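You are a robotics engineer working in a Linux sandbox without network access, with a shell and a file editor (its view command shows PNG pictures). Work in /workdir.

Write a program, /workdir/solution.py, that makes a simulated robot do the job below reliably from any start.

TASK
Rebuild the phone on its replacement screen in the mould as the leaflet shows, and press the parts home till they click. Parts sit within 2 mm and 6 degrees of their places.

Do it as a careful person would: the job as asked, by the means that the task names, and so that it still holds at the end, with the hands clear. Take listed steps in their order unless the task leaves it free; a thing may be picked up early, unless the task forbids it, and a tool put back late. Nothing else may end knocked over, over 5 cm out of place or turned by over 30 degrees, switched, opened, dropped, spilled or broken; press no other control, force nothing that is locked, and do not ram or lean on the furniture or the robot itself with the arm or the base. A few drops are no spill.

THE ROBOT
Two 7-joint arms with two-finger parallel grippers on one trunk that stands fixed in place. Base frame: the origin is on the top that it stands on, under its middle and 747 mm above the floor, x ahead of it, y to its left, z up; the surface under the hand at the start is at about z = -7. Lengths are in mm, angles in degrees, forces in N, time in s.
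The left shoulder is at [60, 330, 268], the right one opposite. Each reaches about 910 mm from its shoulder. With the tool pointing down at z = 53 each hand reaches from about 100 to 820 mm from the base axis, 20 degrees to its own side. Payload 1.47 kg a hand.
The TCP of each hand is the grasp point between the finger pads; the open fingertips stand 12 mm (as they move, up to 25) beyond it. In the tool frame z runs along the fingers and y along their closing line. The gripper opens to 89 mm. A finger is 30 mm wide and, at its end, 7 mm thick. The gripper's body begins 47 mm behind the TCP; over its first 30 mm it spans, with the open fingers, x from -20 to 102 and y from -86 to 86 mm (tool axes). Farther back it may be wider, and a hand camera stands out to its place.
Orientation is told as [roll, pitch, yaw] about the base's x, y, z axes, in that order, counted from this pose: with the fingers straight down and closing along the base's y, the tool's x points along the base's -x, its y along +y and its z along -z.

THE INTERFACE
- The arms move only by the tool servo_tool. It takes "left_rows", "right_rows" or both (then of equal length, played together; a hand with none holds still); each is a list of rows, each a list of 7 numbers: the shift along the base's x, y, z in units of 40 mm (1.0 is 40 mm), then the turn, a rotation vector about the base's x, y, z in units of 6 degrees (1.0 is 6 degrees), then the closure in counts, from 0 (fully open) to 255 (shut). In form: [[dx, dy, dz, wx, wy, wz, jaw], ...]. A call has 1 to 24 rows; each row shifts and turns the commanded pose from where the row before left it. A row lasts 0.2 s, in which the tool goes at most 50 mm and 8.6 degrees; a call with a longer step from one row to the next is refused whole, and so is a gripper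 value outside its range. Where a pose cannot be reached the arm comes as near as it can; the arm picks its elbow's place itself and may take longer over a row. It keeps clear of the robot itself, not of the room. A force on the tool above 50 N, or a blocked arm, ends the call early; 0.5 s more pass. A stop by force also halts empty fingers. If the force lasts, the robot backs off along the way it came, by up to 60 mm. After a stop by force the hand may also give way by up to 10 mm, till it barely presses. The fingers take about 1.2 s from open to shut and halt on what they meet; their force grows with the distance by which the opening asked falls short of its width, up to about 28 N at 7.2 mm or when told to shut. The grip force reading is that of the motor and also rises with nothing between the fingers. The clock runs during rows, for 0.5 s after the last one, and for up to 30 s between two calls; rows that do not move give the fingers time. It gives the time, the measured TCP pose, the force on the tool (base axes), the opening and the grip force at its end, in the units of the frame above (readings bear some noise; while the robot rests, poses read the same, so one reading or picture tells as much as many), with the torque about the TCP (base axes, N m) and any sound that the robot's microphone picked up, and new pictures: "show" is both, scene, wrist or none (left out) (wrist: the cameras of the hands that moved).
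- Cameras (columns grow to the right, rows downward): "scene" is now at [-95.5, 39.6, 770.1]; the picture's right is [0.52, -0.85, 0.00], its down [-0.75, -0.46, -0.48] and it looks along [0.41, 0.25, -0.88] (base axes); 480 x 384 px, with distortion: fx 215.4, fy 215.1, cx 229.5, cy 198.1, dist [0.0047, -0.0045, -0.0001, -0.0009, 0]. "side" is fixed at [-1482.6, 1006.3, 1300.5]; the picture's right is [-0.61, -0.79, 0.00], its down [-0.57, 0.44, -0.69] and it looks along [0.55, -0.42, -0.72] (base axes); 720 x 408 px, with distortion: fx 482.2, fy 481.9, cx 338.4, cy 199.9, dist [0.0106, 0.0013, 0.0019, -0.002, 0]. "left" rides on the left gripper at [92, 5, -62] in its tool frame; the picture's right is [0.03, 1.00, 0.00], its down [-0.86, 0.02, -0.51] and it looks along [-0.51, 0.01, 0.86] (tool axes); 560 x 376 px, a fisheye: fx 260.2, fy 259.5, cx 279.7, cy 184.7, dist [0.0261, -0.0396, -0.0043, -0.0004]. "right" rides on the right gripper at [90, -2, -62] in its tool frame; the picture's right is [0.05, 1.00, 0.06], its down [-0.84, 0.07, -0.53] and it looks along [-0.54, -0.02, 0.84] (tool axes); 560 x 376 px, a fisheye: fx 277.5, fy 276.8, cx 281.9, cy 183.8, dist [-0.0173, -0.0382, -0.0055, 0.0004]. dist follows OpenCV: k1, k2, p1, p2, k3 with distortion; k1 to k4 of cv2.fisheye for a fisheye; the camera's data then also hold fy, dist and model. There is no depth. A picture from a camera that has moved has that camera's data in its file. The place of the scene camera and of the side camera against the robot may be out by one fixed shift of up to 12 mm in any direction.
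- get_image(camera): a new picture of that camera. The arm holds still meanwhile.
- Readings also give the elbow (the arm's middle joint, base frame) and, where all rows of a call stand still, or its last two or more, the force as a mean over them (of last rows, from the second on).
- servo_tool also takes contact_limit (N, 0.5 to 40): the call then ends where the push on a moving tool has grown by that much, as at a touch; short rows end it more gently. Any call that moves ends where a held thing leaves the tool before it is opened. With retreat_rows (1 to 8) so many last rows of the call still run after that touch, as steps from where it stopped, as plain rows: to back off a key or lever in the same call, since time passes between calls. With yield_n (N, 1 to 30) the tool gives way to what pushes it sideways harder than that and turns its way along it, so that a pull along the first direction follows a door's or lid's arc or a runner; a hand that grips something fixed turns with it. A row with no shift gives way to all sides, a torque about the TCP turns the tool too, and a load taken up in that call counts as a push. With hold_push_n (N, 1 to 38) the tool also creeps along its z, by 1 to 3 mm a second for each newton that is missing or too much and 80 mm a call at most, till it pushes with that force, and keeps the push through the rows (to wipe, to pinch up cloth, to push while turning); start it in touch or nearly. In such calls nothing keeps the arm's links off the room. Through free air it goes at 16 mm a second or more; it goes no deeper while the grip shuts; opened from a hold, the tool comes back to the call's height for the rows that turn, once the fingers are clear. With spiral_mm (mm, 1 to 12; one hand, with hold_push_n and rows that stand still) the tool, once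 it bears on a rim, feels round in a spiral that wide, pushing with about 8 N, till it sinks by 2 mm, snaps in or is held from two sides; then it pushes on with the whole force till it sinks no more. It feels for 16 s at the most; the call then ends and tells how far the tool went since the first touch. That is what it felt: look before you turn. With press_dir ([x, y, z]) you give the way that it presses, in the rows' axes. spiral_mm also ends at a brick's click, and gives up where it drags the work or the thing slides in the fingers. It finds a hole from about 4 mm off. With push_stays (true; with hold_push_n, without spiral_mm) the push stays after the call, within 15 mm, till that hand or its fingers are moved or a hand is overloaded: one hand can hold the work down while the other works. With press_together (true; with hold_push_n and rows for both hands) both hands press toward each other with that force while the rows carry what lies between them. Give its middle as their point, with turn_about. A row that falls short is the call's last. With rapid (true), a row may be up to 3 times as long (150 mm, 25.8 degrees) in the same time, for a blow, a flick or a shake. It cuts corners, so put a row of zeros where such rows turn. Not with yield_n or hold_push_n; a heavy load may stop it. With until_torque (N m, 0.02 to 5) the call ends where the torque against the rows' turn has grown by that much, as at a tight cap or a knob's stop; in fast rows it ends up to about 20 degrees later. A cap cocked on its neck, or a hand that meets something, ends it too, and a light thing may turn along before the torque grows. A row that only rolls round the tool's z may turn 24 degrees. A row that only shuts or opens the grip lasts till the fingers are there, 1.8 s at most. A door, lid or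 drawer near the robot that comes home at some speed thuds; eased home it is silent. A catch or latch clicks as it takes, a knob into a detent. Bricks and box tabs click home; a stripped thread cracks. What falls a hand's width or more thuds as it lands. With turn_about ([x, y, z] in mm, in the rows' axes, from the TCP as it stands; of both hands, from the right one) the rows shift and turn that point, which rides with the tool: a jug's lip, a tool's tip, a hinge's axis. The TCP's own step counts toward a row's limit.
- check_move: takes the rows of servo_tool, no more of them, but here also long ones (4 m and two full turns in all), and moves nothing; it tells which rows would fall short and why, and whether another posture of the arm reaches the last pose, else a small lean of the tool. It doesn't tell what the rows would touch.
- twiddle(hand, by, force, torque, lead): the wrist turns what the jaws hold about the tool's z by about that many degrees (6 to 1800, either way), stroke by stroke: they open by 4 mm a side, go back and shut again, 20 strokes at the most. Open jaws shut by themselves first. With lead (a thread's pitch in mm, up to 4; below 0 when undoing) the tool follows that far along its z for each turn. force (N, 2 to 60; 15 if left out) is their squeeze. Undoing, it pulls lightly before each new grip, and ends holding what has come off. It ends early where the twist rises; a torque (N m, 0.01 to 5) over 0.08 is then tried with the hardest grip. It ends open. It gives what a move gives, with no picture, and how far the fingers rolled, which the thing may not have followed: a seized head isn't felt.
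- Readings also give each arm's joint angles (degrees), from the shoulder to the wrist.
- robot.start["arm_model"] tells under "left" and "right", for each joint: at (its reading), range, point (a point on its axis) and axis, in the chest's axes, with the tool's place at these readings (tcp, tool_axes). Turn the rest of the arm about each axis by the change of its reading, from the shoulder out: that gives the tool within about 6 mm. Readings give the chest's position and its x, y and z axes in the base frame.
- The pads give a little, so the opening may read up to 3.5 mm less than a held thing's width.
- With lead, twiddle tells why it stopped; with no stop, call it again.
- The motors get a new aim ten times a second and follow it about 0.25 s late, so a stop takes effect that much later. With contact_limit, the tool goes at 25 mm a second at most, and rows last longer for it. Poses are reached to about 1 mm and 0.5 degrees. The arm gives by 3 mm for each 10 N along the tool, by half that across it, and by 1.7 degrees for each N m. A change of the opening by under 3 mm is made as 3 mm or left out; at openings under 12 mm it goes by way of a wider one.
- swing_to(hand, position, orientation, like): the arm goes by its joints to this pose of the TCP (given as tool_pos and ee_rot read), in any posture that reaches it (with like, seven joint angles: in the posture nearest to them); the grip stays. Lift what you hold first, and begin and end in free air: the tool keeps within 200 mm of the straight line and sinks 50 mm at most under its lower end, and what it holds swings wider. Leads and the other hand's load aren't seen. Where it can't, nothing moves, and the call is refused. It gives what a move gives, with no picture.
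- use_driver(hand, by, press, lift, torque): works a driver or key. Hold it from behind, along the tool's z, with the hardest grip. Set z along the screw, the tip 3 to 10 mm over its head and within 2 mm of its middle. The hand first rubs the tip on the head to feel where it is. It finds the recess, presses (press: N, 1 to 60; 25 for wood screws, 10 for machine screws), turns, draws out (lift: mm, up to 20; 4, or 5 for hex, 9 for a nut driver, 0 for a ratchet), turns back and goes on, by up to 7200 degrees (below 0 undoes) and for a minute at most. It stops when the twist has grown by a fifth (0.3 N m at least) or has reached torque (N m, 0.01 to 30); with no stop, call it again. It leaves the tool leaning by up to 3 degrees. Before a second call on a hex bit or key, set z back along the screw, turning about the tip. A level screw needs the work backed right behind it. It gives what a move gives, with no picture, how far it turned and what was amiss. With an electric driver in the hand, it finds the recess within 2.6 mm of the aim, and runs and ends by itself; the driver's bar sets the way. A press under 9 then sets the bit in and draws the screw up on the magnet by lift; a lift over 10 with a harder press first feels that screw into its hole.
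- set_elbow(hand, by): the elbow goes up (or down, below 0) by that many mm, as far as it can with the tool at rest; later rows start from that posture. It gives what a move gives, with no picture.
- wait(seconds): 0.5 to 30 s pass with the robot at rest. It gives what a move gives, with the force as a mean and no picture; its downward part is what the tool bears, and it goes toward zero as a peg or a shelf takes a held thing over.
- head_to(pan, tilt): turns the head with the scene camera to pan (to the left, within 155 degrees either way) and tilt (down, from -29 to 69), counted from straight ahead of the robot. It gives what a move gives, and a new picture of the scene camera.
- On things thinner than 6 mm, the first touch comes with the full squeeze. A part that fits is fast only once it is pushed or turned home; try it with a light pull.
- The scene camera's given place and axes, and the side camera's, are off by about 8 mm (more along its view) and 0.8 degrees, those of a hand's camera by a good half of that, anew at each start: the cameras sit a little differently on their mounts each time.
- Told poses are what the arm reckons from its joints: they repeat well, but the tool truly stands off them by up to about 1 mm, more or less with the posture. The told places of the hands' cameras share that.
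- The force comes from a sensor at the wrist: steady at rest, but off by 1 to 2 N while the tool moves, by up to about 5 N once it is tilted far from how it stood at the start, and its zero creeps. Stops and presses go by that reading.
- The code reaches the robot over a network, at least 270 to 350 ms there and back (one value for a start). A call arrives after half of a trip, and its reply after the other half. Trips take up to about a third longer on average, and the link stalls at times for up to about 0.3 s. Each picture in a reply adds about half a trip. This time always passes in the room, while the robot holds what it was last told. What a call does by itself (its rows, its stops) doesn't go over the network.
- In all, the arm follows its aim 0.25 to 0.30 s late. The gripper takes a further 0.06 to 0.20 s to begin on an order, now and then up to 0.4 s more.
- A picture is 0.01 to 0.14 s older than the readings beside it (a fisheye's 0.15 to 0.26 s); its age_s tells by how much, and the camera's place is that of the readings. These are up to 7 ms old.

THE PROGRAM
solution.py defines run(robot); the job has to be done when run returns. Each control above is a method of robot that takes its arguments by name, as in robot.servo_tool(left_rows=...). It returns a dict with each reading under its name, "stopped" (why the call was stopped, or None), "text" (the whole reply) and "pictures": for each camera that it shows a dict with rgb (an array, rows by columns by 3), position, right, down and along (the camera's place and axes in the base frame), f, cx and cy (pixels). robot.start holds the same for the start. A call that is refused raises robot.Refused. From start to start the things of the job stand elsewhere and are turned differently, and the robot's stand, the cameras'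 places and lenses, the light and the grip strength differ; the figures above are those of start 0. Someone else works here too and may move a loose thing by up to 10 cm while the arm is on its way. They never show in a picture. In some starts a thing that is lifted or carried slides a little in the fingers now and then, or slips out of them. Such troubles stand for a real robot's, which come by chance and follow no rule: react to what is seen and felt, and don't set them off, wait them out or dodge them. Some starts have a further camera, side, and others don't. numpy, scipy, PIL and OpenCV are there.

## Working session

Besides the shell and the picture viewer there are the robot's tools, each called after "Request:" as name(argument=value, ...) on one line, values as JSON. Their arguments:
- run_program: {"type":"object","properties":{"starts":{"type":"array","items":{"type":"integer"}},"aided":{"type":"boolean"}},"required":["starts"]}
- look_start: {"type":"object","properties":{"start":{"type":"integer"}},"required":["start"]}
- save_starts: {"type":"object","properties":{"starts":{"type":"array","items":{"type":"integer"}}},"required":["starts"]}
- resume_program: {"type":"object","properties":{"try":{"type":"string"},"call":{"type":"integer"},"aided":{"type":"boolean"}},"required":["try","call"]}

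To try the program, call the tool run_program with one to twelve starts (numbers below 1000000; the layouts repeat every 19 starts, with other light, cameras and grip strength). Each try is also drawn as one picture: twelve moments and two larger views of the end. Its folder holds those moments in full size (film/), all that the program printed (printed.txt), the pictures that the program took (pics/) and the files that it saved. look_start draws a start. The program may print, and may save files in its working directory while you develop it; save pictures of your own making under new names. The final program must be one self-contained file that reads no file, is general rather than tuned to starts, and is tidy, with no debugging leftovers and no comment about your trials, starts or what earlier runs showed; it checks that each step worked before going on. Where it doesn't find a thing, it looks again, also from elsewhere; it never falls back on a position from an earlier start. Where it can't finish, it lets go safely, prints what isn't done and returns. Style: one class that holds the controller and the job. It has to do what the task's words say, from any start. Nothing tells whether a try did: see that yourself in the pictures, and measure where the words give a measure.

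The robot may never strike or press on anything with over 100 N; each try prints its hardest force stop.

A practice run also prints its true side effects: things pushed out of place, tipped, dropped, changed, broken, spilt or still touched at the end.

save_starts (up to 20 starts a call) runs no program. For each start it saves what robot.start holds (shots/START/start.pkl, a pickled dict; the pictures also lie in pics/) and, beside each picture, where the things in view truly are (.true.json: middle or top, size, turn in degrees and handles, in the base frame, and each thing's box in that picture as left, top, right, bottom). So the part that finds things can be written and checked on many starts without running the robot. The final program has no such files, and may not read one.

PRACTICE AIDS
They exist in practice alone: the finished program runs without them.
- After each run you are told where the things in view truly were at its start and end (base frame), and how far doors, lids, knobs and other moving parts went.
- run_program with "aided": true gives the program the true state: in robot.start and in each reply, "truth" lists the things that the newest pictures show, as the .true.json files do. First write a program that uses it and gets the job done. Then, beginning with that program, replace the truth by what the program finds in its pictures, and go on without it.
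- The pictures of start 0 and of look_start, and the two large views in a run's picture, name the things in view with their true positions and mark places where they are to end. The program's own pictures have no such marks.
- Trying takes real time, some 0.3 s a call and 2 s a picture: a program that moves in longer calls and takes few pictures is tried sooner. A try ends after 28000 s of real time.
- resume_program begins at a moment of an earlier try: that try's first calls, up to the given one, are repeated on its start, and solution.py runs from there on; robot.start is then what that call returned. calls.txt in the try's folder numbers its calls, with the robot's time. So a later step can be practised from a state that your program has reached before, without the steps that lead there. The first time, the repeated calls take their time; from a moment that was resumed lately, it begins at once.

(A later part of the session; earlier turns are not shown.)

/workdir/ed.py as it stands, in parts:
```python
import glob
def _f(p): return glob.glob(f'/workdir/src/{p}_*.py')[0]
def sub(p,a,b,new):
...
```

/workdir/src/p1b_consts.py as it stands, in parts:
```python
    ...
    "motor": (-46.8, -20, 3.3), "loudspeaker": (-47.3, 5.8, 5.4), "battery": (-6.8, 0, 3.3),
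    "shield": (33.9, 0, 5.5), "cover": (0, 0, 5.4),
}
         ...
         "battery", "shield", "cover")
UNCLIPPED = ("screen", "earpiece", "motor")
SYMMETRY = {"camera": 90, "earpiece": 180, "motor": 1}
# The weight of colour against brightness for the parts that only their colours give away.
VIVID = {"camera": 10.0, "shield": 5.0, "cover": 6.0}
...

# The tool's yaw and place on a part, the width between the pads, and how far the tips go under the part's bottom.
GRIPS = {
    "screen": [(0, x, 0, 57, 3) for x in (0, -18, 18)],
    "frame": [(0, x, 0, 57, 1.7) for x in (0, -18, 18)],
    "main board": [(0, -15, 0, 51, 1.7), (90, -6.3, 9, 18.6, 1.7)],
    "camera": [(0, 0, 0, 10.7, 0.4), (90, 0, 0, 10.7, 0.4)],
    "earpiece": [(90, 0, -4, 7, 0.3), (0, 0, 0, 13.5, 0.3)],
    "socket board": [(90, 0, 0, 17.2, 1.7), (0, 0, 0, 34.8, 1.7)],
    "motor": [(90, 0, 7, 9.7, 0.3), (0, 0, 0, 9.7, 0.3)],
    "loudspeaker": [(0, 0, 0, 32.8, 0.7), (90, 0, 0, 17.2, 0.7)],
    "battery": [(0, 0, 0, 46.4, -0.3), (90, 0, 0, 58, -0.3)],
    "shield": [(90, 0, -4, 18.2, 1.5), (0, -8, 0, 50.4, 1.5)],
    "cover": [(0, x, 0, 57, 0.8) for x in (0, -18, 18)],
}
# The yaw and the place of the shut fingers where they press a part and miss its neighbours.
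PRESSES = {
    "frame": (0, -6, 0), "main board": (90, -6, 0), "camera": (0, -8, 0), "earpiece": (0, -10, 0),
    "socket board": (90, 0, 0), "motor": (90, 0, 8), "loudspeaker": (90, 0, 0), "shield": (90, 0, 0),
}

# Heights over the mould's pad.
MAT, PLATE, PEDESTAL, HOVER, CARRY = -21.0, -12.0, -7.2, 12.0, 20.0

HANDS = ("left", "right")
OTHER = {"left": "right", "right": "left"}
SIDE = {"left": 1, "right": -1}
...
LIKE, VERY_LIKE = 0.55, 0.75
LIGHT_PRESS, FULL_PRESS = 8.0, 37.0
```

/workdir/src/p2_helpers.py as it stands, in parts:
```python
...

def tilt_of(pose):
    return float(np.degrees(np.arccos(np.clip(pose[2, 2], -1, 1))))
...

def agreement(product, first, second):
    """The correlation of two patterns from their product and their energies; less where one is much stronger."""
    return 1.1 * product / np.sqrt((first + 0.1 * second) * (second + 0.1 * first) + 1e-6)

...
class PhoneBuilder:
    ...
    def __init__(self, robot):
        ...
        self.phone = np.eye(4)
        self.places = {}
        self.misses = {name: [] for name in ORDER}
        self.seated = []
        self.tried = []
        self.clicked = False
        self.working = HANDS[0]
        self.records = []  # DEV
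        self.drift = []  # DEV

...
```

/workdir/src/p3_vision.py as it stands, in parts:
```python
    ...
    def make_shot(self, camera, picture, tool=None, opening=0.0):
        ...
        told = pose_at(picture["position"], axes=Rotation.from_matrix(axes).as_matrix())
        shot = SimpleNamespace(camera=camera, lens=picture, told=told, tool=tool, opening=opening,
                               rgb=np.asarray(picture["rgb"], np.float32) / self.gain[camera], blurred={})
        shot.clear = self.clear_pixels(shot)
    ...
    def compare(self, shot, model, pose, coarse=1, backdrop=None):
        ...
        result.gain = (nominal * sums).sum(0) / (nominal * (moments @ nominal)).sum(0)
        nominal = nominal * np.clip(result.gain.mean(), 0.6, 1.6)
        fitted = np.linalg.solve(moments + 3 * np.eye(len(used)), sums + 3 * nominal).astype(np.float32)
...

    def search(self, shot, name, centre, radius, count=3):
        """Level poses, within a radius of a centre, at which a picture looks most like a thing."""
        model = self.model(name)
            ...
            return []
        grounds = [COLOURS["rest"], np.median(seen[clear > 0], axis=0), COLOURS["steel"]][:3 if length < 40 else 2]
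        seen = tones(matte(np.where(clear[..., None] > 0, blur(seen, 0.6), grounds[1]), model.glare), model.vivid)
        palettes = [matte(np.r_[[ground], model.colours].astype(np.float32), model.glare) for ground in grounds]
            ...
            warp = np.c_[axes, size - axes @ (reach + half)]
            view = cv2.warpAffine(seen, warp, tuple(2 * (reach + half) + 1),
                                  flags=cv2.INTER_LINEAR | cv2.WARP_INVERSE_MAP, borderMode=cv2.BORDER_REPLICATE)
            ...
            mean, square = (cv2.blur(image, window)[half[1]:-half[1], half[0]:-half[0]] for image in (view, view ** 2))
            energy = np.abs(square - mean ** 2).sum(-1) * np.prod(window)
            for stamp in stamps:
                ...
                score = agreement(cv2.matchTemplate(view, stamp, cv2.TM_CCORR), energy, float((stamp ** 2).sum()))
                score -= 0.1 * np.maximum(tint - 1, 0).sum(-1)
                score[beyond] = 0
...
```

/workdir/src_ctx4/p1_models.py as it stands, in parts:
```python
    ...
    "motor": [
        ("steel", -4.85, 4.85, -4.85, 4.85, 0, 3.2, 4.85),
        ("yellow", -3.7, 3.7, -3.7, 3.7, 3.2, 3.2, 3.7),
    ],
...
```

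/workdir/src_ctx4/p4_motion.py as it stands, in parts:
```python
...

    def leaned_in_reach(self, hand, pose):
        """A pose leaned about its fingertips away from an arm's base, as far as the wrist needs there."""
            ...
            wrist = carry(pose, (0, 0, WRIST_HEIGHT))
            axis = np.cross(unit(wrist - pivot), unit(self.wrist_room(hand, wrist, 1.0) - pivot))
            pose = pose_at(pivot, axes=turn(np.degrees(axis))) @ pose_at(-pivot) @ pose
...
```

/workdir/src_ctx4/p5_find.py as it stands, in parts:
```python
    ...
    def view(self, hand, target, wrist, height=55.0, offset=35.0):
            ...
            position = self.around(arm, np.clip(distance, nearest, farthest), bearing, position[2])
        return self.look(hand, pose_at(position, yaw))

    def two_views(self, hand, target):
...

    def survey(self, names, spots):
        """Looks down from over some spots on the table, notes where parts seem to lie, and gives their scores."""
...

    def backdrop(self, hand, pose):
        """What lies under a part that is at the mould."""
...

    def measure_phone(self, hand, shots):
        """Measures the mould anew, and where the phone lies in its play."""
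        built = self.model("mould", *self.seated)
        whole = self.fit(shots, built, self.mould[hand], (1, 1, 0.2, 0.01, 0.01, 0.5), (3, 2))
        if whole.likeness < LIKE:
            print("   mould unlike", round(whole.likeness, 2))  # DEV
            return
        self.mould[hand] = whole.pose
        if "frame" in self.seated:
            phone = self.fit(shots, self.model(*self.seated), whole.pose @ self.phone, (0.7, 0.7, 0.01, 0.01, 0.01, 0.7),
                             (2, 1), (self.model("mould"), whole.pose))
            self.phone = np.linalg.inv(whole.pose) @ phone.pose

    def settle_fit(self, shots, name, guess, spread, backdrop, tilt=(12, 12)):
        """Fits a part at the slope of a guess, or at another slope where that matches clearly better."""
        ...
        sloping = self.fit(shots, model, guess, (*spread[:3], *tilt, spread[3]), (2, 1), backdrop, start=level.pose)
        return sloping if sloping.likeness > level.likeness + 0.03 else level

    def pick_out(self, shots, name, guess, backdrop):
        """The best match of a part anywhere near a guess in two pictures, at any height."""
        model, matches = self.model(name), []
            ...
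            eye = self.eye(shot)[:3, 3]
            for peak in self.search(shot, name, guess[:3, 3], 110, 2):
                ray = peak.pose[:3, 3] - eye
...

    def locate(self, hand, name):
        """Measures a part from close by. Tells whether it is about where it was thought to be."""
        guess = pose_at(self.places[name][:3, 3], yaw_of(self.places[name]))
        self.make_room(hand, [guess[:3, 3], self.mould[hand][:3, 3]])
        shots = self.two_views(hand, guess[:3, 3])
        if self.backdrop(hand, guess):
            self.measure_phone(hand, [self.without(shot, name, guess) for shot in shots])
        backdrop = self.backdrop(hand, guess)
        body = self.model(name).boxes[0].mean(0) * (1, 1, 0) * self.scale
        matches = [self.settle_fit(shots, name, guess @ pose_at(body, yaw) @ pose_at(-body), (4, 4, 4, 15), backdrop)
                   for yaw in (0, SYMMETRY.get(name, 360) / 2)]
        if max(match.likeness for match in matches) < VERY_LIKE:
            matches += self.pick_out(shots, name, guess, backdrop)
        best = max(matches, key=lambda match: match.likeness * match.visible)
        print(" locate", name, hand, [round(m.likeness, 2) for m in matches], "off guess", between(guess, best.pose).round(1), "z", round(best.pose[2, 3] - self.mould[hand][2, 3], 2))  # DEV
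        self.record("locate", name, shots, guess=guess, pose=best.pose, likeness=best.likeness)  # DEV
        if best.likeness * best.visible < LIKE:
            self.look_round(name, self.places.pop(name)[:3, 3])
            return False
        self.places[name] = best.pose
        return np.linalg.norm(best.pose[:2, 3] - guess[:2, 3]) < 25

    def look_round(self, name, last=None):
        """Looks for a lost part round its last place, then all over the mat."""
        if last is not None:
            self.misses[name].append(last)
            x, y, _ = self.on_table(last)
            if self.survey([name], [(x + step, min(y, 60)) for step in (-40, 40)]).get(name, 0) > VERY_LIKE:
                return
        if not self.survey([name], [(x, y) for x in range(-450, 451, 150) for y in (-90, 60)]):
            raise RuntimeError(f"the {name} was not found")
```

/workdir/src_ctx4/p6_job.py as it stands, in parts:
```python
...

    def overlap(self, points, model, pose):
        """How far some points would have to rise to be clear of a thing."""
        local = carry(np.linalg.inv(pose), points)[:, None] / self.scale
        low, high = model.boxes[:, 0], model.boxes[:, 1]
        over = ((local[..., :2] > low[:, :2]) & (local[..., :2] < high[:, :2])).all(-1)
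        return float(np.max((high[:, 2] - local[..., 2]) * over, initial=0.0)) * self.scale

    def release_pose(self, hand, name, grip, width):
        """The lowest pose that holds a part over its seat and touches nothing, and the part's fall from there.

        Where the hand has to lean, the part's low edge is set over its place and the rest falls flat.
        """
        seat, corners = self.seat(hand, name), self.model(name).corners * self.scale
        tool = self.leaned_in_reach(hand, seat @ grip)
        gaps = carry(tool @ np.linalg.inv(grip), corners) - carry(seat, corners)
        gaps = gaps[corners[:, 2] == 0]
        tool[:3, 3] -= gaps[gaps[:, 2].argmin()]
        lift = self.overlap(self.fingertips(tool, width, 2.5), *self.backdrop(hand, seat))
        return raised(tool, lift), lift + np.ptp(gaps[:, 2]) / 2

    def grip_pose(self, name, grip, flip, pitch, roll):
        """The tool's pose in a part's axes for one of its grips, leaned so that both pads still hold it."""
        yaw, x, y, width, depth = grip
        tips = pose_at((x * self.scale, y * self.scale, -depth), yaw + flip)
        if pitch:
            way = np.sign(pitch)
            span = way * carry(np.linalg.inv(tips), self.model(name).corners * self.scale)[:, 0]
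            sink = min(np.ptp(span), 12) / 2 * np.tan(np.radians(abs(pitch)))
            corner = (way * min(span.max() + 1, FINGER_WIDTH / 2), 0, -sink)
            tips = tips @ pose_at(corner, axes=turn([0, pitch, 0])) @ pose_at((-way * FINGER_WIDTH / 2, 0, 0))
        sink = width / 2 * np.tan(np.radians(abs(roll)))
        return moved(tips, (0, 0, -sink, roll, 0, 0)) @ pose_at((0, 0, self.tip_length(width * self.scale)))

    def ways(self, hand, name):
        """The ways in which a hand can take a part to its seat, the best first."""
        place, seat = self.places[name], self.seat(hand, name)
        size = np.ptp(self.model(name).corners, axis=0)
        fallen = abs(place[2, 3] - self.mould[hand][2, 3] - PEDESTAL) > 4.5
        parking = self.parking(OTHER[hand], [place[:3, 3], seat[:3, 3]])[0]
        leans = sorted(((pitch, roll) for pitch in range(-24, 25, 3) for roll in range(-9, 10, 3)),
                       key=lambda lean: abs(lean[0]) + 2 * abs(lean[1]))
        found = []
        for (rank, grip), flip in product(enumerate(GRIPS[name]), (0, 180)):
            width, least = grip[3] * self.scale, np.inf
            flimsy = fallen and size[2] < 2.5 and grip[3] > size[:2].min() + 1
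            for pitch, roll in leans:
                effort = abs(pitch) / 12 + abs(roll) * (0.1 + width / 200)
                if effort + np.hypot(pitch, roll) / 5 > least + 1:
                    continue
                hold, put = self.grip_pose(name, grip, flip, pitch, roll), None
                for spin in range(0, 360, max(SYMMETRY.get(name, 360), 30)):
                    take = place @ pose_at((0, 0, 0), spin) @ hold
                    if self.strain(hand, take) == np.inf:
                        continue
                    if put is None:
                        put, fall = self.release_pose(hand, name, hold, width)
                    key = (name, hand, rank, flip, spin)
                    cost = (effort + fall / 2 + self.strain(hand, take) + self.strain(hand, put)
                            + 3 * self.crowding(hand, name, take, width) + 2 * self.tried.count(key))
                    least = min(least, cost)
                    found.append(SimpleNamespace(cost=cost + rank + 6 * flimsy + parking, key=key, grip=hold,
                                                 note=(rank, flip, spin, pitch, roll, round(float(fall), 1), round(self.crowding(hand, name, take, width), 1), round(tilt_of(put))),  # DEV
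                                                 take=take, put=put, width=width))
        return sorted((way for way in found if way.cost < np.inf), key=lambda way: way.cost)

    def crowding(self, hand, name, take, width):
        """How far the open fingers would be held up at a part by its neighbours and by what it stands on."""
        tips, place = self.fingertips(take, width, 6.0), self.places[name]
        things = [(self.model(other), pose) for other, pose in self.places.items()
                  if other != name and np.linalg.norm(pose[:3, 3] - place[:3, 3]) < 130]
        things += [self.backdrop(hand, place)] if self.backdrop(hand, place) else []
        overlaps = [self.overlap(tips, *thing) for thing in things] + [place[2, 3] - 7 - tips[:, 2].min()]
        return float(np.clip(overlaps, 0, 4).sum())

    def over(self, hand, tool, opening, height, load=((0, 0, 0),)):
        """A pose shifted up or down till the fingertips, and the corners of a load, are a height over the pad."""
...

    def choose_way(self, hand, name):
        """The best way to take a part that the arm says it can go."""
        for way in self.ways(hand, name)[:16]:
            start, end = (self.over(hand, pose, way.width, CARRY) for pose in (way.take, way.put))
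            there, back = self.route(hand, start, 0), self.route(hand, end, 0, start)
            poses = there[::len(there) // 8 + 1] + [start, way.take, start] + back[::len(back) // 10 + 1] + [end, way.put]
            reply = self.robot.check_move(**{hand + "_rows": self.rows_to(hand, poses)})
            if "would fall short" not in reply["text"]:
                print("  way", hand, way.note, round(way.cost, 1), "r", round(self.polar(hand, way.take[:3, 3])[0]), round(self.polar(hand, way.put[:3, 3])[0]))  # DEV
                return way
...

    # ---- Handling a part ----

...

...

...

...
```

```bash
cd /workdir && python3 - <<'E'
from ed import *
# ---- constants
sub('p1b','# The tool\'s yaw and place on a part','HANDS = ','''# The tool's yaw and place on a part, the width between the pads, and how far the tips go under the part's bottom.
# The corners of a pedestal stand out beside the long edges of its part, so the grips by the ends come first.
GRIPS = {
    "screen": [(0, x, 0, 57, 3) for x in (0, -18, 18)],
    "frame": [(0, x, 0, 57, 2) for x in (0, -18, 18)],
    "main board": [(0, -15, 0, 51, 1.7), (90, -6.3, 9, 18.6, 1.7)],
    "camera": [(0, 0, 0, 10.5, 0.4), (90, 0, 0, 10.5, 0.4)],
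    "earpiece": [(90, 0, -4, 7, 0.3), (0, 0, 0, 13.5, 0.3)],
    "socket board": [(0, 0, 0, 34.8, 1.7), (90, 0, 0, 17.2, 1.7)],
    "motor": [(90, 0, 7, 9.7, 0.3), (0, 0, 0, 9.7, 0.3)],
    "loudspeaker": [(0, 0, 0, 32.8, 0.7), (90, 0, 0, 17.2, 0.7)],
    "battery": [(0, 0, 0, 46.4, -0.3), (90, 0, 0, 58, -0.3)],
    "shield": [(0, -12.5, 0, 50.4, 1.5), (90, 0, -4, 18.2, 1.5)],
    "cover": [(0, x, 0, 57, 0.8) for x in (0, -18, 18)],
}
# The yaw and the place of the shut fingers where they press a part and miss its neighbours.
PRESSES = {
    "frame": (0, -6, 0), "main board": (90, -6, 0), "camera": (0, -8, 0), "earpiece": (0, -10, 0),
    "socket board": (90, 0, 0), "motor": (90, 0, 8), "loudspeaker": (90, 0, 0), "shield": (90, 0, 0),
}

# Heights over the mould's pad.
MAT, TRAY, PLATE, PEDESTAL, PHONE, HOVER, CARRY = -21.0, -14.8, -12.0, -7.2, 5.0, 12.0, 16.0

''')
rep('p1','"shield": (33.9, 0, 5.5)','"shield": (33.9, 0, 6.0)')
rep('p1b','UNCLIPPED = ("screen", "earpiece", "motor")\n','UNCLIPPED = ("screen", "earpiece", "motor")\nPOCKETED = ("camera", "earpiece", "motor")\n')
rep('p1b','LIGHT_PRESS, FULL_PRESS = 8.0, 37.0','SLIDE_PRESS, LIGHT_PRESS, FULL_PRESS = 5.0, 8.0, 37.0')
rep('p1','''        ("steel", -4.85, 4.85, -4.85, 4.85, 0, 3.2, 4.85),
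        ("yellow", -3.7, 3.7, -3.7, 3.7, 3.2, 3.2, 3.7),''','''        ("steel", -4.85, 4.85, -4.85, 4.85, 0, 3, 4.85),
        ("yellow", -3.7, 3.7, -3.7, 3.7, 3, 3, 3.7),''')
# ---- helpers
rep('p2','def tilt_of(pose):','''def levelled(pose):
    return pose_at(pose[:3, 3], yaw_of(pose))


def apart(first, second):
    """The distance between two places as seen from above."""
    return float(np.hypot(first[0] - second[0], first[1] - second[1]))


def tilt_of(pose):''')
rep('p2','def agreement(product, first, second):','''def changes(now, then):
    """1 where a picture differs from an earlier one by more than a slight shift or shade."""
    now, then, near = tones(blur(now, 1.0), 3.0), tones(blur(then, 1.0), 3.0), np.ones((3, 3))
    excess = np.maximum(now - cv2.dilate(then, near), cv2.erode(then, near) - now)
    return (excess.max(-1) > 0.9).astype(np.float32)


def agreement(cross, first, second):''')
rep('p2','return 1.1 * product / np.sqrt','return 1.1 * cross / np.sqrt')
sub('p2','        self.places = {}\n','        self.seated = []','''        self.places = {}
        self.stands = {}
        self.album = []
        self.close_shots = []
        self.last_seen = {name: 0 for name in ORDER}
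        self.trails = {name: [] for name in ORDER}
        self.misses = {name: [] for name in ORDER}
''')
# ---- vision
rep('p3','np.clip(result.gain.mean(), 0.6, 1.6)','np.clip(result.gain.mean(), shot.dimmest, 1.6)')
rep('p3','''tool=tool, opening=opening,
''','''tool=tool, opening=opening, dimmest=0.6,
''')
rep('p3','''    def search(self, shot, name, centre, radius, count=3):
        """Level poses, within a radius of a centre, at which a picture looks most like a thing."""''','''    def search(self, shot, name, centre, radius, count=3, earlier=None):
        """Level poses, within a radius of a centre, at which a picture looks most like a thing.

        Given an earlier picture from the same place, poses get a bonus where something has changed since.
        """''')
rep('p3','''        grounds = [COLOURS["rest"], np.median(seen[clear > 0], axis=0), COLOURS["steel"]][:3 if length < 40 else 2]
''','''        news = np.zeros_like(clear)
        if earlier:
            before, known = self.sample(earlier, grid, max(1, int(cell / pixel)))
            news = changes(seen, before) * clear * known
        mat = seen[(clear > 0) & (np.ptp(seen, axis=-1) >= np.percentile(np.ptp(seen, axis=-1)[clear > 0], 80))]
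        grounds = [COLOURS["rest"], np.median(mat, axis=0), COLOURS["steel"]][:3 if length < 55 else 2]
''')
rep('p3','blur(seen, 0.6), grounds[1]), model.glare)','blur(seen, 0.6), np.median(seen[clear > 0], axis=0)),\n                           model.glare)')
sub('p3','            view = cv2.warpAffine(seen, warp','            energy = np.abs','''            view, fresh = (cv2.warpAffine(image, warp, tuple(2 * (reach + half) + 1), borderMode=cv2.BORDER_REPLICATE,
                                          flags=cv2.INTER_LINEAR | cv2.WARP_INVERSE_MAP) for image in (seen, news))
            window = tuple(2 * half + 1)
            mean, square, fresh = (cv2.blur(image, window)[half[1]:-half[1], half[0]:-half[0]]
                                   for image in (view, view ** 2, fresh))
            bonus = 0.3 * np.minimum(fresh / (0.08 if length < 20 else 0.3), 1)
''')
sub('p3','                score -= 0.1 * np.maximum(tint','',"""                score += bonus - 0.1 * np.maximum(tint - 1, 0).sum(-1)
                score[beyond] = 0
                top = (score == cv2.dilate(score, np.ones((9, 9)))) & (score > 0.3)
                tops = sorted(zip(score[top], bonus[top], columns[top], rows[top]))[-count:]
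                peaks += [SimpleNamespace(score=float(value), bonus=float(extra), yaw=yaw,
                                          place=centre + np.r_[axes @ (column, row) * cell, 0])
                          for value, extra, column, row in tops]
        found = []
        for peak in sorted(peaks, key=lambda peak: -peak.score):
            if len(found) < count and all(apart(peak.place, other.place) > length / 3 for other in found):
                peak.pose = pose_at(peak.place, peak.yaw)
                found.append(peak)
        return found
""")
# ---- motion
rep('p4','def leaned_in_reach(self, hand, pose):','def leaned_in_reach(self, hand, pose, margin=1.0):')
rep('p4','self.wrist_room(hand, wrist, 1.0)','self.wrist_room(hand, wrist, margin)')
# ---- finding
rep('p5','''        return self.look(hand, pose_at(position, yaw))
''','''        shot = self.look(hand, pose_at(position, yaw))
        self.album.append(SimpleNamespace(hand=hand, picture=shot.lens, tool=shot.tool, opening=shot.opening,
                                          centre=target.copy(), radius=45 + 0.65 * height))
        return shot
''')
sub('p5','    def survey(self','    def backdrop(','''    def overview(self, x, y):
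        """A picture from high over a spot on the table, and that spot in the base frame."""
        centre = carry(self.mould[self.working], (x, y, PEDESTAL))
        hand = self.nearer_hand(centre)
        self.make_room(hand, [centre])
        self.jaws(hand, FULL_OPENING)
        wrist = 0 if self.polar(hand, centre)[0] < 250 else self.wrist_now(hand).clip(-80, 80)
        return self.view(hand, centre, wrist, 170, -10), centre

    def survey(self):
        """Looks along the mat, and notes where each part seems to lie."""
        best = dict.fromkeys(ORDER, 0.4)
        for x in (-370, -200, 200, 370):
            shot, centre = self.overview(x, 0)
            self.record("survey", None, [shot], centre=centre)  # DEV
            for name in ORDER:
                for peak in self.search(shot, name, centre, 170, 1) if best[name] < 0.88 else ():
                    if peak.score > best[name]:
                        best[name], self.places[name] = peak.score, peak.pose
        self.stands = dict(self.places)
        self.last_seen = dict.fromkeys(ORDER, len(self.album))
        print("survey", {n[:4]: round(best[n], 2) for n in best})  # DEV

''')
sub('p5','    def measure_phone(','    def settle_fit(','''    def measure_phone(self, hand, shots):
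        """Measures the mould anew and, given two views of the phone's inside, where the phone lies in its play."""
        whole = self.fit(shots, self.model("mould", *self.seated), self.mould[hand], (1, 1, 0.3, 0.01, 0.01, 0.5), (3, 2))
        if whole.likeness < LIKE:
            print("   mould unlike", round(whole.likeness, 2))  # DEV
            return
        self.mould[hand] = whole.pose
        if "frame" in self.seated and len(shots) > 1:
            phone = self.fit(shots, self.model(*self.seated), whole.pose @ self.phone,
                             (0.7, 0.7, 0.01, 0.01, 0.01, 0.7), (2, 1), (self.model("mould"), whole.pose))
            if phone.visible > 0.4 and phone.likeness > LIKE:
                self.phone = np.linalg.inv(whole.pose) @ phone.pose

''')
rep('p5','return sloping if sloping.likeness > level.likeness + 0.03 else level','return sloping if sloping.likeness > level.likeness + 0.02 else level')
rep('p5','''"""The best match of a part anywhere near a guess in two pictures, at any height."""''','''"""Matches of a part anywhere near a guess in two pictures, at any yaw and height."""''')
rep('p5','self.search(shot, name, guess[:3, 3], 110, 2)','self.search(shot, name, guess[:3, 3], 30, 2)')
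sub('p5','    def locate(self','','''    def locate(self, hand, name):
        """Measures a part from close by. Tells whether it is about where it was thought to be."""
        place = self.places.pop(name)
        guess = levelled(place)
        self.trails[name] = [guess[:3, 3]]
        self.make_room(hand, [guess[:3, 3], self.mould[hand][:3, 3]])
        self.close_shots = shots = self.two_views(hand, guess[:3, 3])
        if self.backdrop(hand, guess):
            self.measure_phone(hand, [self.without(shot, name, place) for shot in shots])
        backdrop = self.backdrop(hand, guess)
        body = self.model(name).boxes[0].mean(0) * (1, 1, 0) * self.scale
        matches = [self.settle_fit(shots, name, guess @ pose_at(body, yaw) @ pose_at(-body), (4, 4, 4, 15), backdrop)
                   for yaw in (0, SYMMETRY.get(name, 360) / 2)]
        if max(match.likeness for match in matches) < VERY_LIKE:
            matches += self.pick_out(shots, name, guess, backdrop)
            matches += [self.settle_fit(shots, name, place, (4, 4, 4, 15), backdrop)] if tilt_of(place) > 5 else []
        best = max(matches, key=lambda match: match.likeness - apart(match.pose[:3, 3], guess[:3, 3]) / 300)
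        print(" locate", name, hand, [round(m.likeness, 2) for m in matches], "off guess", between(guess, best.pose).round(1), "z", round(best.pose[2, 3] - self.mould[hand][2, 3], 2))  # DEV
        self.record("locate", name, shots, guess=guess, pose=best.pose, likeness=best.likeness)  # DEV
        if best.likeness < LIKE or best.visible < 0.6:
            self.misses[name].append(guess[:3, 3])
            return False
        self.places[name], self.last_seen[name] = best.pose, len(self.album)
        return apart(best.pose[:3, 3], guess[:3, 3]) < 25

    def second_looks(self, name):
        """Pictures in which to look for a lost part, each with its middle, its radius and an earlier one like it.

        They repeat the last views of the part's trail, then those of the survey; then they cover the table anew.
        """
        album = self.album[:self.last_seen[name]]
        pages = [[k for k, page in enumerate(album) if apart(page.centre, place) < page.radius][:-3:-1]
                 for place in self.trails[name]] + [[k for k, page in enumerate(album) if page.radius > 150][:4]]
        for page in (album[k] for k in dict.fromkeys(sum(pages, []))):
            self.make_room(page.hand, [page.centre])
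            self.jaws(page.hand, page.opening)
            yield (self.look(page.hand, levelled(page.tool)), page.centre, page.radius + 25,
                   self.make_shot(page.hand, page.picture, page.tool, page.opening))
        for x, y in product(range(-450, 451, 150), (-90, 60)):
            yield (*self.overview(x, y), 150, None)

    def look_round(self, name):
        """Looks for a lost part till something new is seen that is like it, or else takes the best match."""
        best = LIKE - 0.1
        for shot, centre, radius, earlier in self.second_looks(name):
            mould = self.mould[shot.camera][:3, 3]
            peaks = self.search(shot, name, np.r_[centre[:2], mould[2] + TRAY], radius, 4, earlier)
            if apart(centre, mould) < radius + 60:
                peaks += self.search(shot, name, mould + (0, 0, PHONE), 70, 2, earlier)
            self.record("again", name, [shot] + [earlier] * bool(earlier), centre=centre, radius=radius)  # DEV
            seen = []  # DEV
            for peak in peaks:
                match = self.settle_fit([shot], name, peak.pose, (5, 5, 5, 15), self.backdrop(shot.camera, peak.pose))
                vain = sum(apart(place, match.pose[:3, 3]) < 15 for place in self.misses[name])
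                score = match.likeness * np.sqrt(match.visible) + peak.bonus - 0.2 * vain
                seen.append((round(score, 2), round(peak.bonus, 1), *match.pose[:2, 3].round().astype(int).tolist()))  # DEV
                if score > best:
                    best, self.places[name] = score, match.pose
            print(" again", shot.camera[0], round(radius), sorted(seen)[:-3:-1])  # DEV
            if best > 0.92:
                break
        if name not in self.places:
            raise LookupError(f"the {name} was not found")
''')
E
python3 - <<'E'
import sys; sys.path.insert(0,'/workdir')
from ed import *
sub('p6','    def overlap(','    def release_pose(','''    def overlap(self, points, model, pose):
        """How far each of some points would have to rise to be clear of a thing."""
        local = carry(np.linalg.inv(pose), points)[:, None] / self.scale
        low, high = model.boxes[:, 0], model.boxes[:, 1]
        over = ((local[..., :2] > low[:, :2]) & (local[..., :2] < high[:, :2])).all(-1)
        return np.max((high[:, 2] - local[..., 2]) * over, axis=1, initial=0.0) * self.scale

    def clutter(self, hand, name, points):
        """How far each of some points near a part would have to rise to be clear of all other things.

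        The dark trays and their pale pedestals are read from the last close pictures.
        """
        place, pad = self.places[name], self.mould[hand][2, 3]
        things = [(self.model(other), pose) for other, pose in self.places.items()
                  if other != name and apart(pose[:3, 3], place[:3, 3]) < 130]
        things += [self.backdrop(hand, place)] if self.backdrop(hand, place) else []
        rises = [np.zeros(len(points))] + [self.overlap(points, *thing) for thing in things]
        if self.fallen(hand, name):
            at_stand = np.any([(np.abs(carry(np.linalg.inv(stand), points)[:, :2])
                                < self.model(other).corners.max(0)[:2] + 4).all(1)
                               for other, stand in self.stands.items()], axis=0)
            for level, darkest, palest, where in ((TRAY, 25, 90, True), (PEDESTAL, 78, 255, at_stand)):
                grid = at_height(points[:, :2], pad + level)[None]
                seen = np.concatenate([self.sample(shot, grid, 2)[0] for shot in self.close_shots])
                grey = (np.ptp(seen, axis=-1) < 15) & (darkest < seen[..., 1]) & (seen[..., 1] < palest)
                rises.append((pad + level - points[:, 2]) * (grey.all(0) & where))
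        return np.max(rises, axis=0)

    def fallen(self, hand, name):
        """Tells whether a part lies anywhere but level on a pedestal."""
        place = self.places[name]
        return tilt_of(place) > 6 or not -5 < place[2, 3] - self.mould[hand][2, 3] - PEDESTAL < 3

    def floor_under(self, name):
        return carry(self.places[name], self.model(name).corners * self.scale)[:, 2].min()

''')
rep('p6','*self.backdrop(hand, seat))\n        return raised(tool, lift)','*self.backdrop(hand, seat)).max()\n        return raised(tool, lift)')
sub('p6','    def grip_pose(','        if pitch:','''    def grip_pose(self, name, grip, flip, shift, pitch, roll):
        """The tool's pose in a part's axes for one of its grips, leaned so that both pads still hold it."""
        yaw, x, y, width, depth = grip
        tips = pose_at((x * self.scale, y * self.scale, -depth), yaw + flip)
        if shift:
            tips = tips @ pose_at((shift + np.linalg.inv(tips)[0, 3], 0, 0))
''')
sub('p6','    def ways(','    def over(','''    def ways(self, hand, name):
        """The ways in which a hand can take a part to its seat, the best first."""
        place, seat, fallen = self.places[name], self.seat(hand, name), self.fallen(hand, name)
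        parking = self.parking(OTHER[hand], [place[:3, 3], seat[:3, 3]])[0]
        leans = sorted(product(range(-24, 25, 3), range(-9, 10, 3)), key=lambda lean: abs(lean[0]) + 2 * abs(lean[1]))
        found = []
        for (rank, grip), flip, shift in product(enumerate(GRIPS[name]), (0, 180), (0, -10, 10)[:1 + 2 * fallen]):
            width, least = grip[3] * self.scale, np.inf
            for pitch, roll in leans:
                effort = abs(pitch) / 12 + abs(roll) * (0.1 + width / 200)
                if effort + np.hypot(pitch, roll) / 5 > least + 1:
                    continue
                hold, put = self.grip_pose(name, grip, flip, shift, pitch, roll), None
                for spin in range(0, 360, max(SYMMETRY.get(name, 360), 30)):
                    take = place @ pose_at((0, 0, 0), spin) @ hold
                    if self.strain(hand, take) == np.inf:
                        continue
                    if put is None:
                        put, fall = self.release_pose(hand, name, hold, width)
                    ease = effort + self.strain(hand, take) + self.strain(hand, put)
                    least = min(least, ease)
                    if ease < min(least + 3, np.inf):
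                        keys = [(name, rank, (yaw_of(take) + 15) % 180 // 30), (name, rank, hand, flip, shift, spin)]
                        risk = self.risk(hand, name, grip, take) + 1.5 * sum(map(self.tried.count, keys))
                        found.append(SimpleNamespace(cost=ease + risk + fall / 2 + parking + abs(shift) / 15, risk=risk,
                                                     note=(rank, flip, shift, spin, pitch, roll, round(float(fall), 1), round(tilt_of(put))),  # DEV
                                                     keys=keys, grip=hold, take=take, put=put, width=width))
        return sorted(found, key=lambda way: way.cost)

    def risk(self, hand, name, grip, take):
        """What speaks against a grip: that the fingers are held up, or that they would ride over a thin edge."""
        width, depth = grip[3:]
        thickness = self.model(name).corners[:, 2].max()
        narrow = width == min(other[3] for other in GRIPS[name])
        tips = self.fingertips(take, width * self.scale, 5.0)
        held_up = np.sort(self.clutter(hand, name, tips))[-4]
        if not self.fallen(hand, name):
            return 3 * min(held_up, 4) + (grip != GRIPS[name][0]) * (4 if width < 20 and thickness < 2.5 else 1)
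        held_up = max(held_up - 1, self.floor_under(name) - tips[:, 2].min())
        bite = thickness + depth - max(held_up, 0)
        return 3 * np.clip(min(thickness, 3) - bite, 0, 4) + 6 * (bite < 2.6 and not narrow)

''')
sub('p6','    def choose_way(','    # ---- Handling','''    def choose_way(self, hand, name):
        """The best way to take a part that the arm says it can go, if there is one."""
        for way in self.ways(hand, name)[:16]:
            start, end = (self.over(hand, pose, way.width, CARRY) for pose in (way.take, way.put))
            there, back = self.route(hand, start, 0), self.route(hand, end, 0, start)
            poses = there[::len(there) // 8 + 1] + [start, way.take, start] + back[::len(back) // 10 + 1] + [end, way.put]
            reply = self.robot.check_move(**{hand + "_rows": self.rows_to(hand, poses)})
            if "would fall short" not in reply["text"]:
                print("  way", hand, way.note, round(way.cost, 1), "risk", round(way.risk, 1), "r", round(self.polar(hand, way.take[:3, 3])[0]), round(self.polar(hand, way.put[:3, 3])[0]))  # DEV
                return way
            print("  no way", way.note, len(poses), reply["text"][:200])  # DEV
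            self.tried.append(way.keys[1])
        return None

    def resting_poses(self, hand, name, place):
        """The ways in which the shut fingers can rest on the top of a part and on nothing else, the best first."""
        yaw, x, y = PRESSES.get(name, (0, 0, 0))
        model, found = self.model(name), []
        top = carry(place, np.r_[model.boxes[0].mean(0)[:2], model.corners[:, 2].max()] * self.scale)
        for quarter in range(4):
            middle = carry(place, (x * self.scale, y * self.scale, 0)) if quarter % 2 == 0 else top
            pose = pose_at(middle, yaw_of(place) + yaw + 90 * quarter)
            for _ in range(3):
                pose = self.leaned_in_reach(hand, pose, 7.0)
                tips = self.fingertips(pose, 0)
                lowest = tips[tips[:, 2] < tips[:, 2].min() + 0.3].mean(0)
                pose[:3, 3] += (top - lowest) * ((1, 1, 1) if tilt_of(pose) > 1.5 else (0, 0, 1))
            key = (name, "rest", hand, quarter)
            rubbing = self.clutter(hand, name, self.fingertips(pose, 0, 0.5)).max()
            cost = self.strain(hand, pose) + 3 * min(rubbing, 4) + quarter % 2 + 3 * self.tried.count(key)
            found.append(SimpleNamespace(pose=pose, cost=cost, key=key))
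        return sorted(found, key=lambda way: way.cost)

    def open_ground(self, hand, name):
        """A pose near a hemmed-in part to which it can be slid, with more room for the fingers."""
        place, corners = levelled(self.places[name]), self.model(name).corners * self.scale
        floor = raised(place, self.floor_under(name) + 2 - place[2, 3])
        body, room = (carry(floor, lattice(corners.min(0) - margin, corners.max(0) + margin, (15, 15, 1)) * (1, 1, 0))
                      for margin in (0, 14))
        options = []
        for bearing, distance in product(range(0, 360, 30), (10, 17, 25)):
            step = turn([0, 0, bearing]) @ (distance, 0, 0)
            goal, key = pose_at(step) @ place, (name, "slide", bearing // 60)
            blocked = [np.mean(self.clutter(hand, name, points) > 0) for points in (body + step / 2, body + step, room + step)]
            cost = (np.dot(blocked, (20, 20, 10)) + distance / 50 + 2 * self.tried.count(key)
                    + apart(goal[:3, 3], self.seat(hand, name)[:3, 3]) / 50
                    + apart(goal[:3, 3], self.wrist_room(hand, goal[:3, 3])) / 10)
            options.append((cost, key, goal))
        _, key, goal = min(options, key=lambda option: option[0])
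        self.tried.append(key)
        return goal

''')
sub('p6','    def pick(','    def lay_in(','''    def lying(self, hand, name):
        """The pose of a part; at its seat, that one of its like poses which is nearest to the seat's."""
        return moved(self.seat(hand, name), self.offset(hand, name)) if self.at_seat(hand, name) else self.places[name]

    def pick(self, hand, name, way):
        """Takes a part up, and gives the tool's pose in the part's axes."""
        place, fallen = way.take @ np.linalg.inv(way.grip), self.fallen(hand, name)
        opening = max(way.width + 8, 15.0)
        self.tried += way.keys
        self.jaws(hand, opening)
        above = self.over(hand, way.take, opening, HOVER if place[2, 3] < self.mould[hand][2, 3] else CARRY + 9)
        shot = self.look(hand, above)
        match = self.fit([shot], self.model(name), place, (0.5, 0.5, 0.01, 0.01, 0.01, 0.5), (2, 1),
                         self.backdrop(hand, place))
        print("  last look", round(match.likeness, 2), round(match.visible, 2), between(place, match.pose).round(2)[[0, 1, 5]], end=" ")  # DEV
        self.record("pre", name, [shot], guess=place, pose=match.pose, likeness=match.likeness)  # DEV
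        if match.likeness < 0.3 or np.abs(between(place, match.pose)).max() > 2.5:
            raise RuntimeError(f"the {name} is no longer seen where it was")
        touched = self.feel(hand, raised(way.take, 7), 3.0) or self.feel(hand, raised(way.take, -1.5 * fallen))
        if touched and self.tool(hand)[2, 3] - way.take[2, 3] > 6:
            raise RuntimeError(f"something is in the way of the {name}")
        if touched:
            self.play(hand, [self.pushed(hand, self.tool(hand), 2.0)] * 2)
        self.jaws(hand, 0)
        self.play(hand, [self.aim[hand]] * 2)
        grip = np.linalg.inv(place) @ self.tool(hand)
        print("grip", touched, between(way.take, self.tool(hand)).round(2)[:3], round(way.width, 1), self.opening(hand), self.force(hand))  # DEV
        if not -4 < self.opening(hand) - way.width < 2.5:
            raise RuntimeError(f"the fingers missed the {name}")
        slip = between(way.grip, grip)
        return moved(way.grip, slip * (1, 0, 1, 0, 1, 0))

    def bring(self, hand, name, grip, width):
        """Carries a part low over the work till it hangs over its seat, and takes a picture of it there."""
        put, held = self.release_pose(hand, name, grip, width)[0], np.linalg.inv(grip)
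        load = carry(held, self.model(name).corners * self.scale)
        start, end, hover = (self.over(hand, pose, width, height, load)
                             for pose, height in ((self.aim[hand], CARRY), (put, CARRY), (put, HOVER)))
        poses = self.line(self.aim[hand], start, 6.0) + [start]
        poses += self.crossing(hand, start, end, self.wrist_now(hand), 25.0) + [end] + self.line(end, hover, 4.0)
        arrived = self.play(hand, poses + [hover] * 4, show="wrist")
        self.tried = []
        if not arrived or self.opening(hand) < width - 4:
            reached = np.argmin([apart(pose[:3, 3], self.tool(hand)[:3, 3]) for pose in poses])
            self.trails[name] = [(pose @ held)[:3, 3] for pose in poses[reached::-1]]
            del self.places[name]
            raise RuntimeError(f"the {name} did not get to the mould")
        self.places[name] = self.tool(hand) @ held
        self.trim(hand)
        return self.shot(hand)

''')
rep('p6','''        guess = self.places[name]
        self.measure_phone(hand, [self.without(shot, name, guess)])
''','''        guess = self.places[name]
        self.measure_phone(hand, [self.without(shot, name, guess)])
        shot.dimmest = 0.3
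''')
rep('p6','self.opening(hand), CARRY + 5)','self.opening(hand), CARRY + 9)')
sub('p6','    def press_pose(','    def recover(','''    def touch_top(self, hand, name, place):
        """Sets the shut fingers on a part, and gives the force that they read in free air."""
        way = self.resting_poses(hand, name, place)[0]
        self.tried.append(way.key)
        self.jaws(hand, 0)
        self.travel(hand, self.over(hand, way.pose, 0, CARRY + 2))
        rest = self.force(hand)
        if not (self.feel(hand, raised(way.pose, 6), 3.0) or self.feel(hand, raised(way.pose, -6))):
            raise RuntimeError(f"the fingers do not feel the {name}")
        self.spot = way.pose  # DEV
        print("  touch", way.key[2:], round(tilt_of(way.pose)), round(way.cost, 1), round(self.tool(hand)[2, 3] - way.pose[2, 3], 2), end=" ")  # DEV
        if self.tool(hand)[2, 3] - way.pose[2, 3] > 5 + tilt_of(place) / 4:
            raise RuntimeError(f"something is in the way of the {name}")
        self.tried.pop()
        return rest

    def slide(self, hand, name, goal, beyond=0.0):
        """Slides a part to a pose, with the fingers resting on its top and going on by some way beyond."""
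        place = self.lying(hand, name)
        self.touch_top(hand, name, place)
        start = self.tool(hand)
        end = self.pushed(hand, levelled(goal) @ np.linalg.inv(levelled(place)) @ start, 1.5)
        end[:3, 3] = *(end[:2, 3] + beyond * unit(goal[:2, 3] - place[:2, 3])), start[2, 3]
        self.play(hand, [start] * 3 + self.line(start, end, 1.5) + [end] * 2, hold_push_n=SLIDE_PRESS)
        print("slid", between(start, end).round(1)[[0, 1, 5]], between(start, self.tool(hand)).round(1)[[0, 1, 2, 5]], self.force(hand))  # DEV
        self.aim[hand] = raised(self.tool(hand), -2)
        self.lift_clear(hand)
        self.aim[hand] = self.tool(hand)
        self.places[name] = goal.copy()

    def press(self, hand, name, limit):
        """Presses a part straight down, harder step by step, till it clicks or the force is at a limit."""
        rest = self.touch_top(hand, name, self.seat(hand, name))
        touch = self.tool(hand)
        for _ in range(16):
            push = self.force(hand) - rest
            if self.clicked or push[2] > limit:
                break
            step = float(np.clip((limit + 2 - push[2]) / 2.6, 1.0, 2.0))
            if not self.play(hand, [pose_at((*0.15 * push[:2], 0)) @ self.pushed(hand, self.aim[hand], step)] * 2):
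                break
        print("pressed", (self.force(hand) - rest).round(), (self.tool(hand) - self.spot)[:3, 3].round(2), self.clicked)  # DEV
        self.play(hand, self.line(self.aim[hand], raised(touch, 2), 3.0))
        self.lift_clear(hand)

''')
sub('p6','    def hand_for(','    def build(','''    def hand_for(self, name):
        """The hand that is best placed for the next thing to do with a part."""
        def cost(hand):
            if self.at_seat(self.working, name):
                effort = self.resting_poses(hand, name, self.seat(hand, name))[0].cost
            else:
                effort = min((way.cost for way in self.ways(hand, name)), default=np.inf)
            return effort + 1.5 * (hand != self.working), self.polar(hand, self.places[name][:3, 3])[0]
        return min(HANDS, key=cost)

    def fetch(self, hand, name):
        """Lays a part in its seat or, where the fingers cannot get round it, slides it into the open first."""
        self.clicked = False
        way = self.choose_way(hand, name)
        if self.fallen(hand, name) and (not way or way.risk > 4):
            self.slide(hand, name, self.open_ground(hand, name))
            self.tried = [key for key in self.tried if key[1] == "slide"]
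            return "slid"
        if not way:
            raise RuntimeError(f"the {hand} hand cannot take the {name} to its seat")
        grip = self.pick(hand, name, way)
        self.lay_in(hand, name, self.bring(hand, name, grip, way.width), way.width)
        return "laid in"

    def advance(self, name, steps):
        """Looks at a part and does the next thing that it needs after some steps. Gives the name of that step."""
        if name not in self.places:
            self.look_round(name)
        hand = self.hand_for(name)
        if not self.locate(hand, name):
            return "looked"
        if not self.at_seat(hand, name):
            return self.fetch(hand, name)
        offset = self.offset(hand, name)
        print("  offset", offset.round(2), "phone", between(np.eye(4), self.phone).round(2)[[0, 1, 5]])  # DEV
        shift = np.hypot(*offset[:2]) + abs(np.radians(offset[5])) * np.abs(self.model(name).corners).max() / 2
        flat = offset[2] < (1.0 if name in UNCLIPPED else 2.3) and np.hypot(*offset[3:5]) < 5
        presses = steps[-2:].count("pressed") * (steps[-1] == "pressed")
        if self.clicked or (presses and name in UNCLIPPED and flat and shift < 1.3):
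            return "home"
        if shift > (1.1, 0.6, 0.0)[presses] or abs(offset[5]) > 5:
            beyond = 0.3 + 1.5 * (name in POCKETED and not flat) + 0.7 * steps[-3:].count("nudged")
            self.slide(hand, name, raised(self.seat(hand, name), 1.0), beyond)
            return "nudged"
        self.press(hand, name, LIGHT_PRESS if name in UNCLIPPED else FULL_PRESS)
        return "pressed"

    def install(self, name, last_step="none"):
        """Works on one part till it is heard to click, or seen to lie flat, in its place."""
        steps, self.clicked, self.tried = [last_step], False, []
        print("==", name, self.reading["clock"])  # DEV
        while steps[-1] != "home":
            if len(steps) > 24:
                self.seated.append(name); self.places.pop(name, None); print("!!!!! NOT SEATED", name); return  # DEV
                raise RuntimeError(f"the {name} would not go home")
            try:
                steps.append(self.advance(name, steps))
            except RuntimeError as setback:
                print(f"Trying again: {setback}.")
                self.recover(self.working)
                steps.append("failed")
        self.seated.append(name)
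        del self.places[name]

    def check_loose_parts(self):
        """Sees that the small parts without a clip still lie in their pockets."""
        for name in set(UNCLIPPED) & set(POCKETED):
            self.seated.remove(name)
            self.places[name] = self.seat(self.working, name)
            self.install(name, "pressed")

''')
rep('p6','''            self.survey(ORDER, [(x, 0) for x in (-370, -200, 200, 370)])
            for name in ORDER:
                self.install(name)
        except (RuntimeError, self''','''            self.survey()
            for name in ORDER[:-1]:
                self.install(name)
            self.check_loose_parts()
            self.install(ORDER[-1])
        except (RuntimeError, LookupError, self''')
rep('p6','''                    self.mould[OTHER[hand]] = self.mould[hand].copy()
''','''                    self.mould[OTHER[hand]], self.scales[OTHER[hand]] = self.mould[hand].copy(), self.scale
''')
E
cd /workdir && ./build.sh && cat t6.py
```

```text
from leafs import *
MM=pickle.load(open('moulds.pkl','rb'))
for s in map(int,sys.argv[1:]):
    T=truth(s); B=fake(s); B.mould={h:MM[s].copy() for h in S.HANDS}; B.scale=T['middle frame']['size'][0]/120
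    for h in S.HANDS: B.aim[h]=S.pose_at(B.around(h,300,0,470))
    B.places={k:S.pose_at([*T[n]['centre'][:2],MM[s][2,3]-7.2],T[n]['yaw']) for k,n in NAMES.items() if n in T}
    o=[]; t=time.time()
    for n in S.ORDER:
        if n in B.places:
            h=B.hand_for(n); B.working=h; w=B.ways(h,n)
            if not w or any(w[0].note[k] for k in (0,3,4,6,7)): o.append('%s %s '%(n[:4],h[0])+('%.0f: g%d p%d r%d f%g c%g t%d'%(w[0].cost,w[0].note[0],*w[0].note[3:]) if w else 'NONE'))
            del B.places[n]
        B.seated.append(n)
    print(s,'%.0fs'%(time.time()-t),' | '.join(o).replace(' p0','').replace(' r0','').replace(' c0 ',' ').replace(' g0',''))Traceback (most recent call last):
  File "<stdin>", line 28, in <module>
  File "/workdir/ed.py", line 6, in rep
    p=_f(p); s=open(p).read(); assert a in s,a; open(p,'w').write(s.replace(a,b))
                                      ^^^^^^
AssertionError: "shield": (33.9, 0, 5.5)
```

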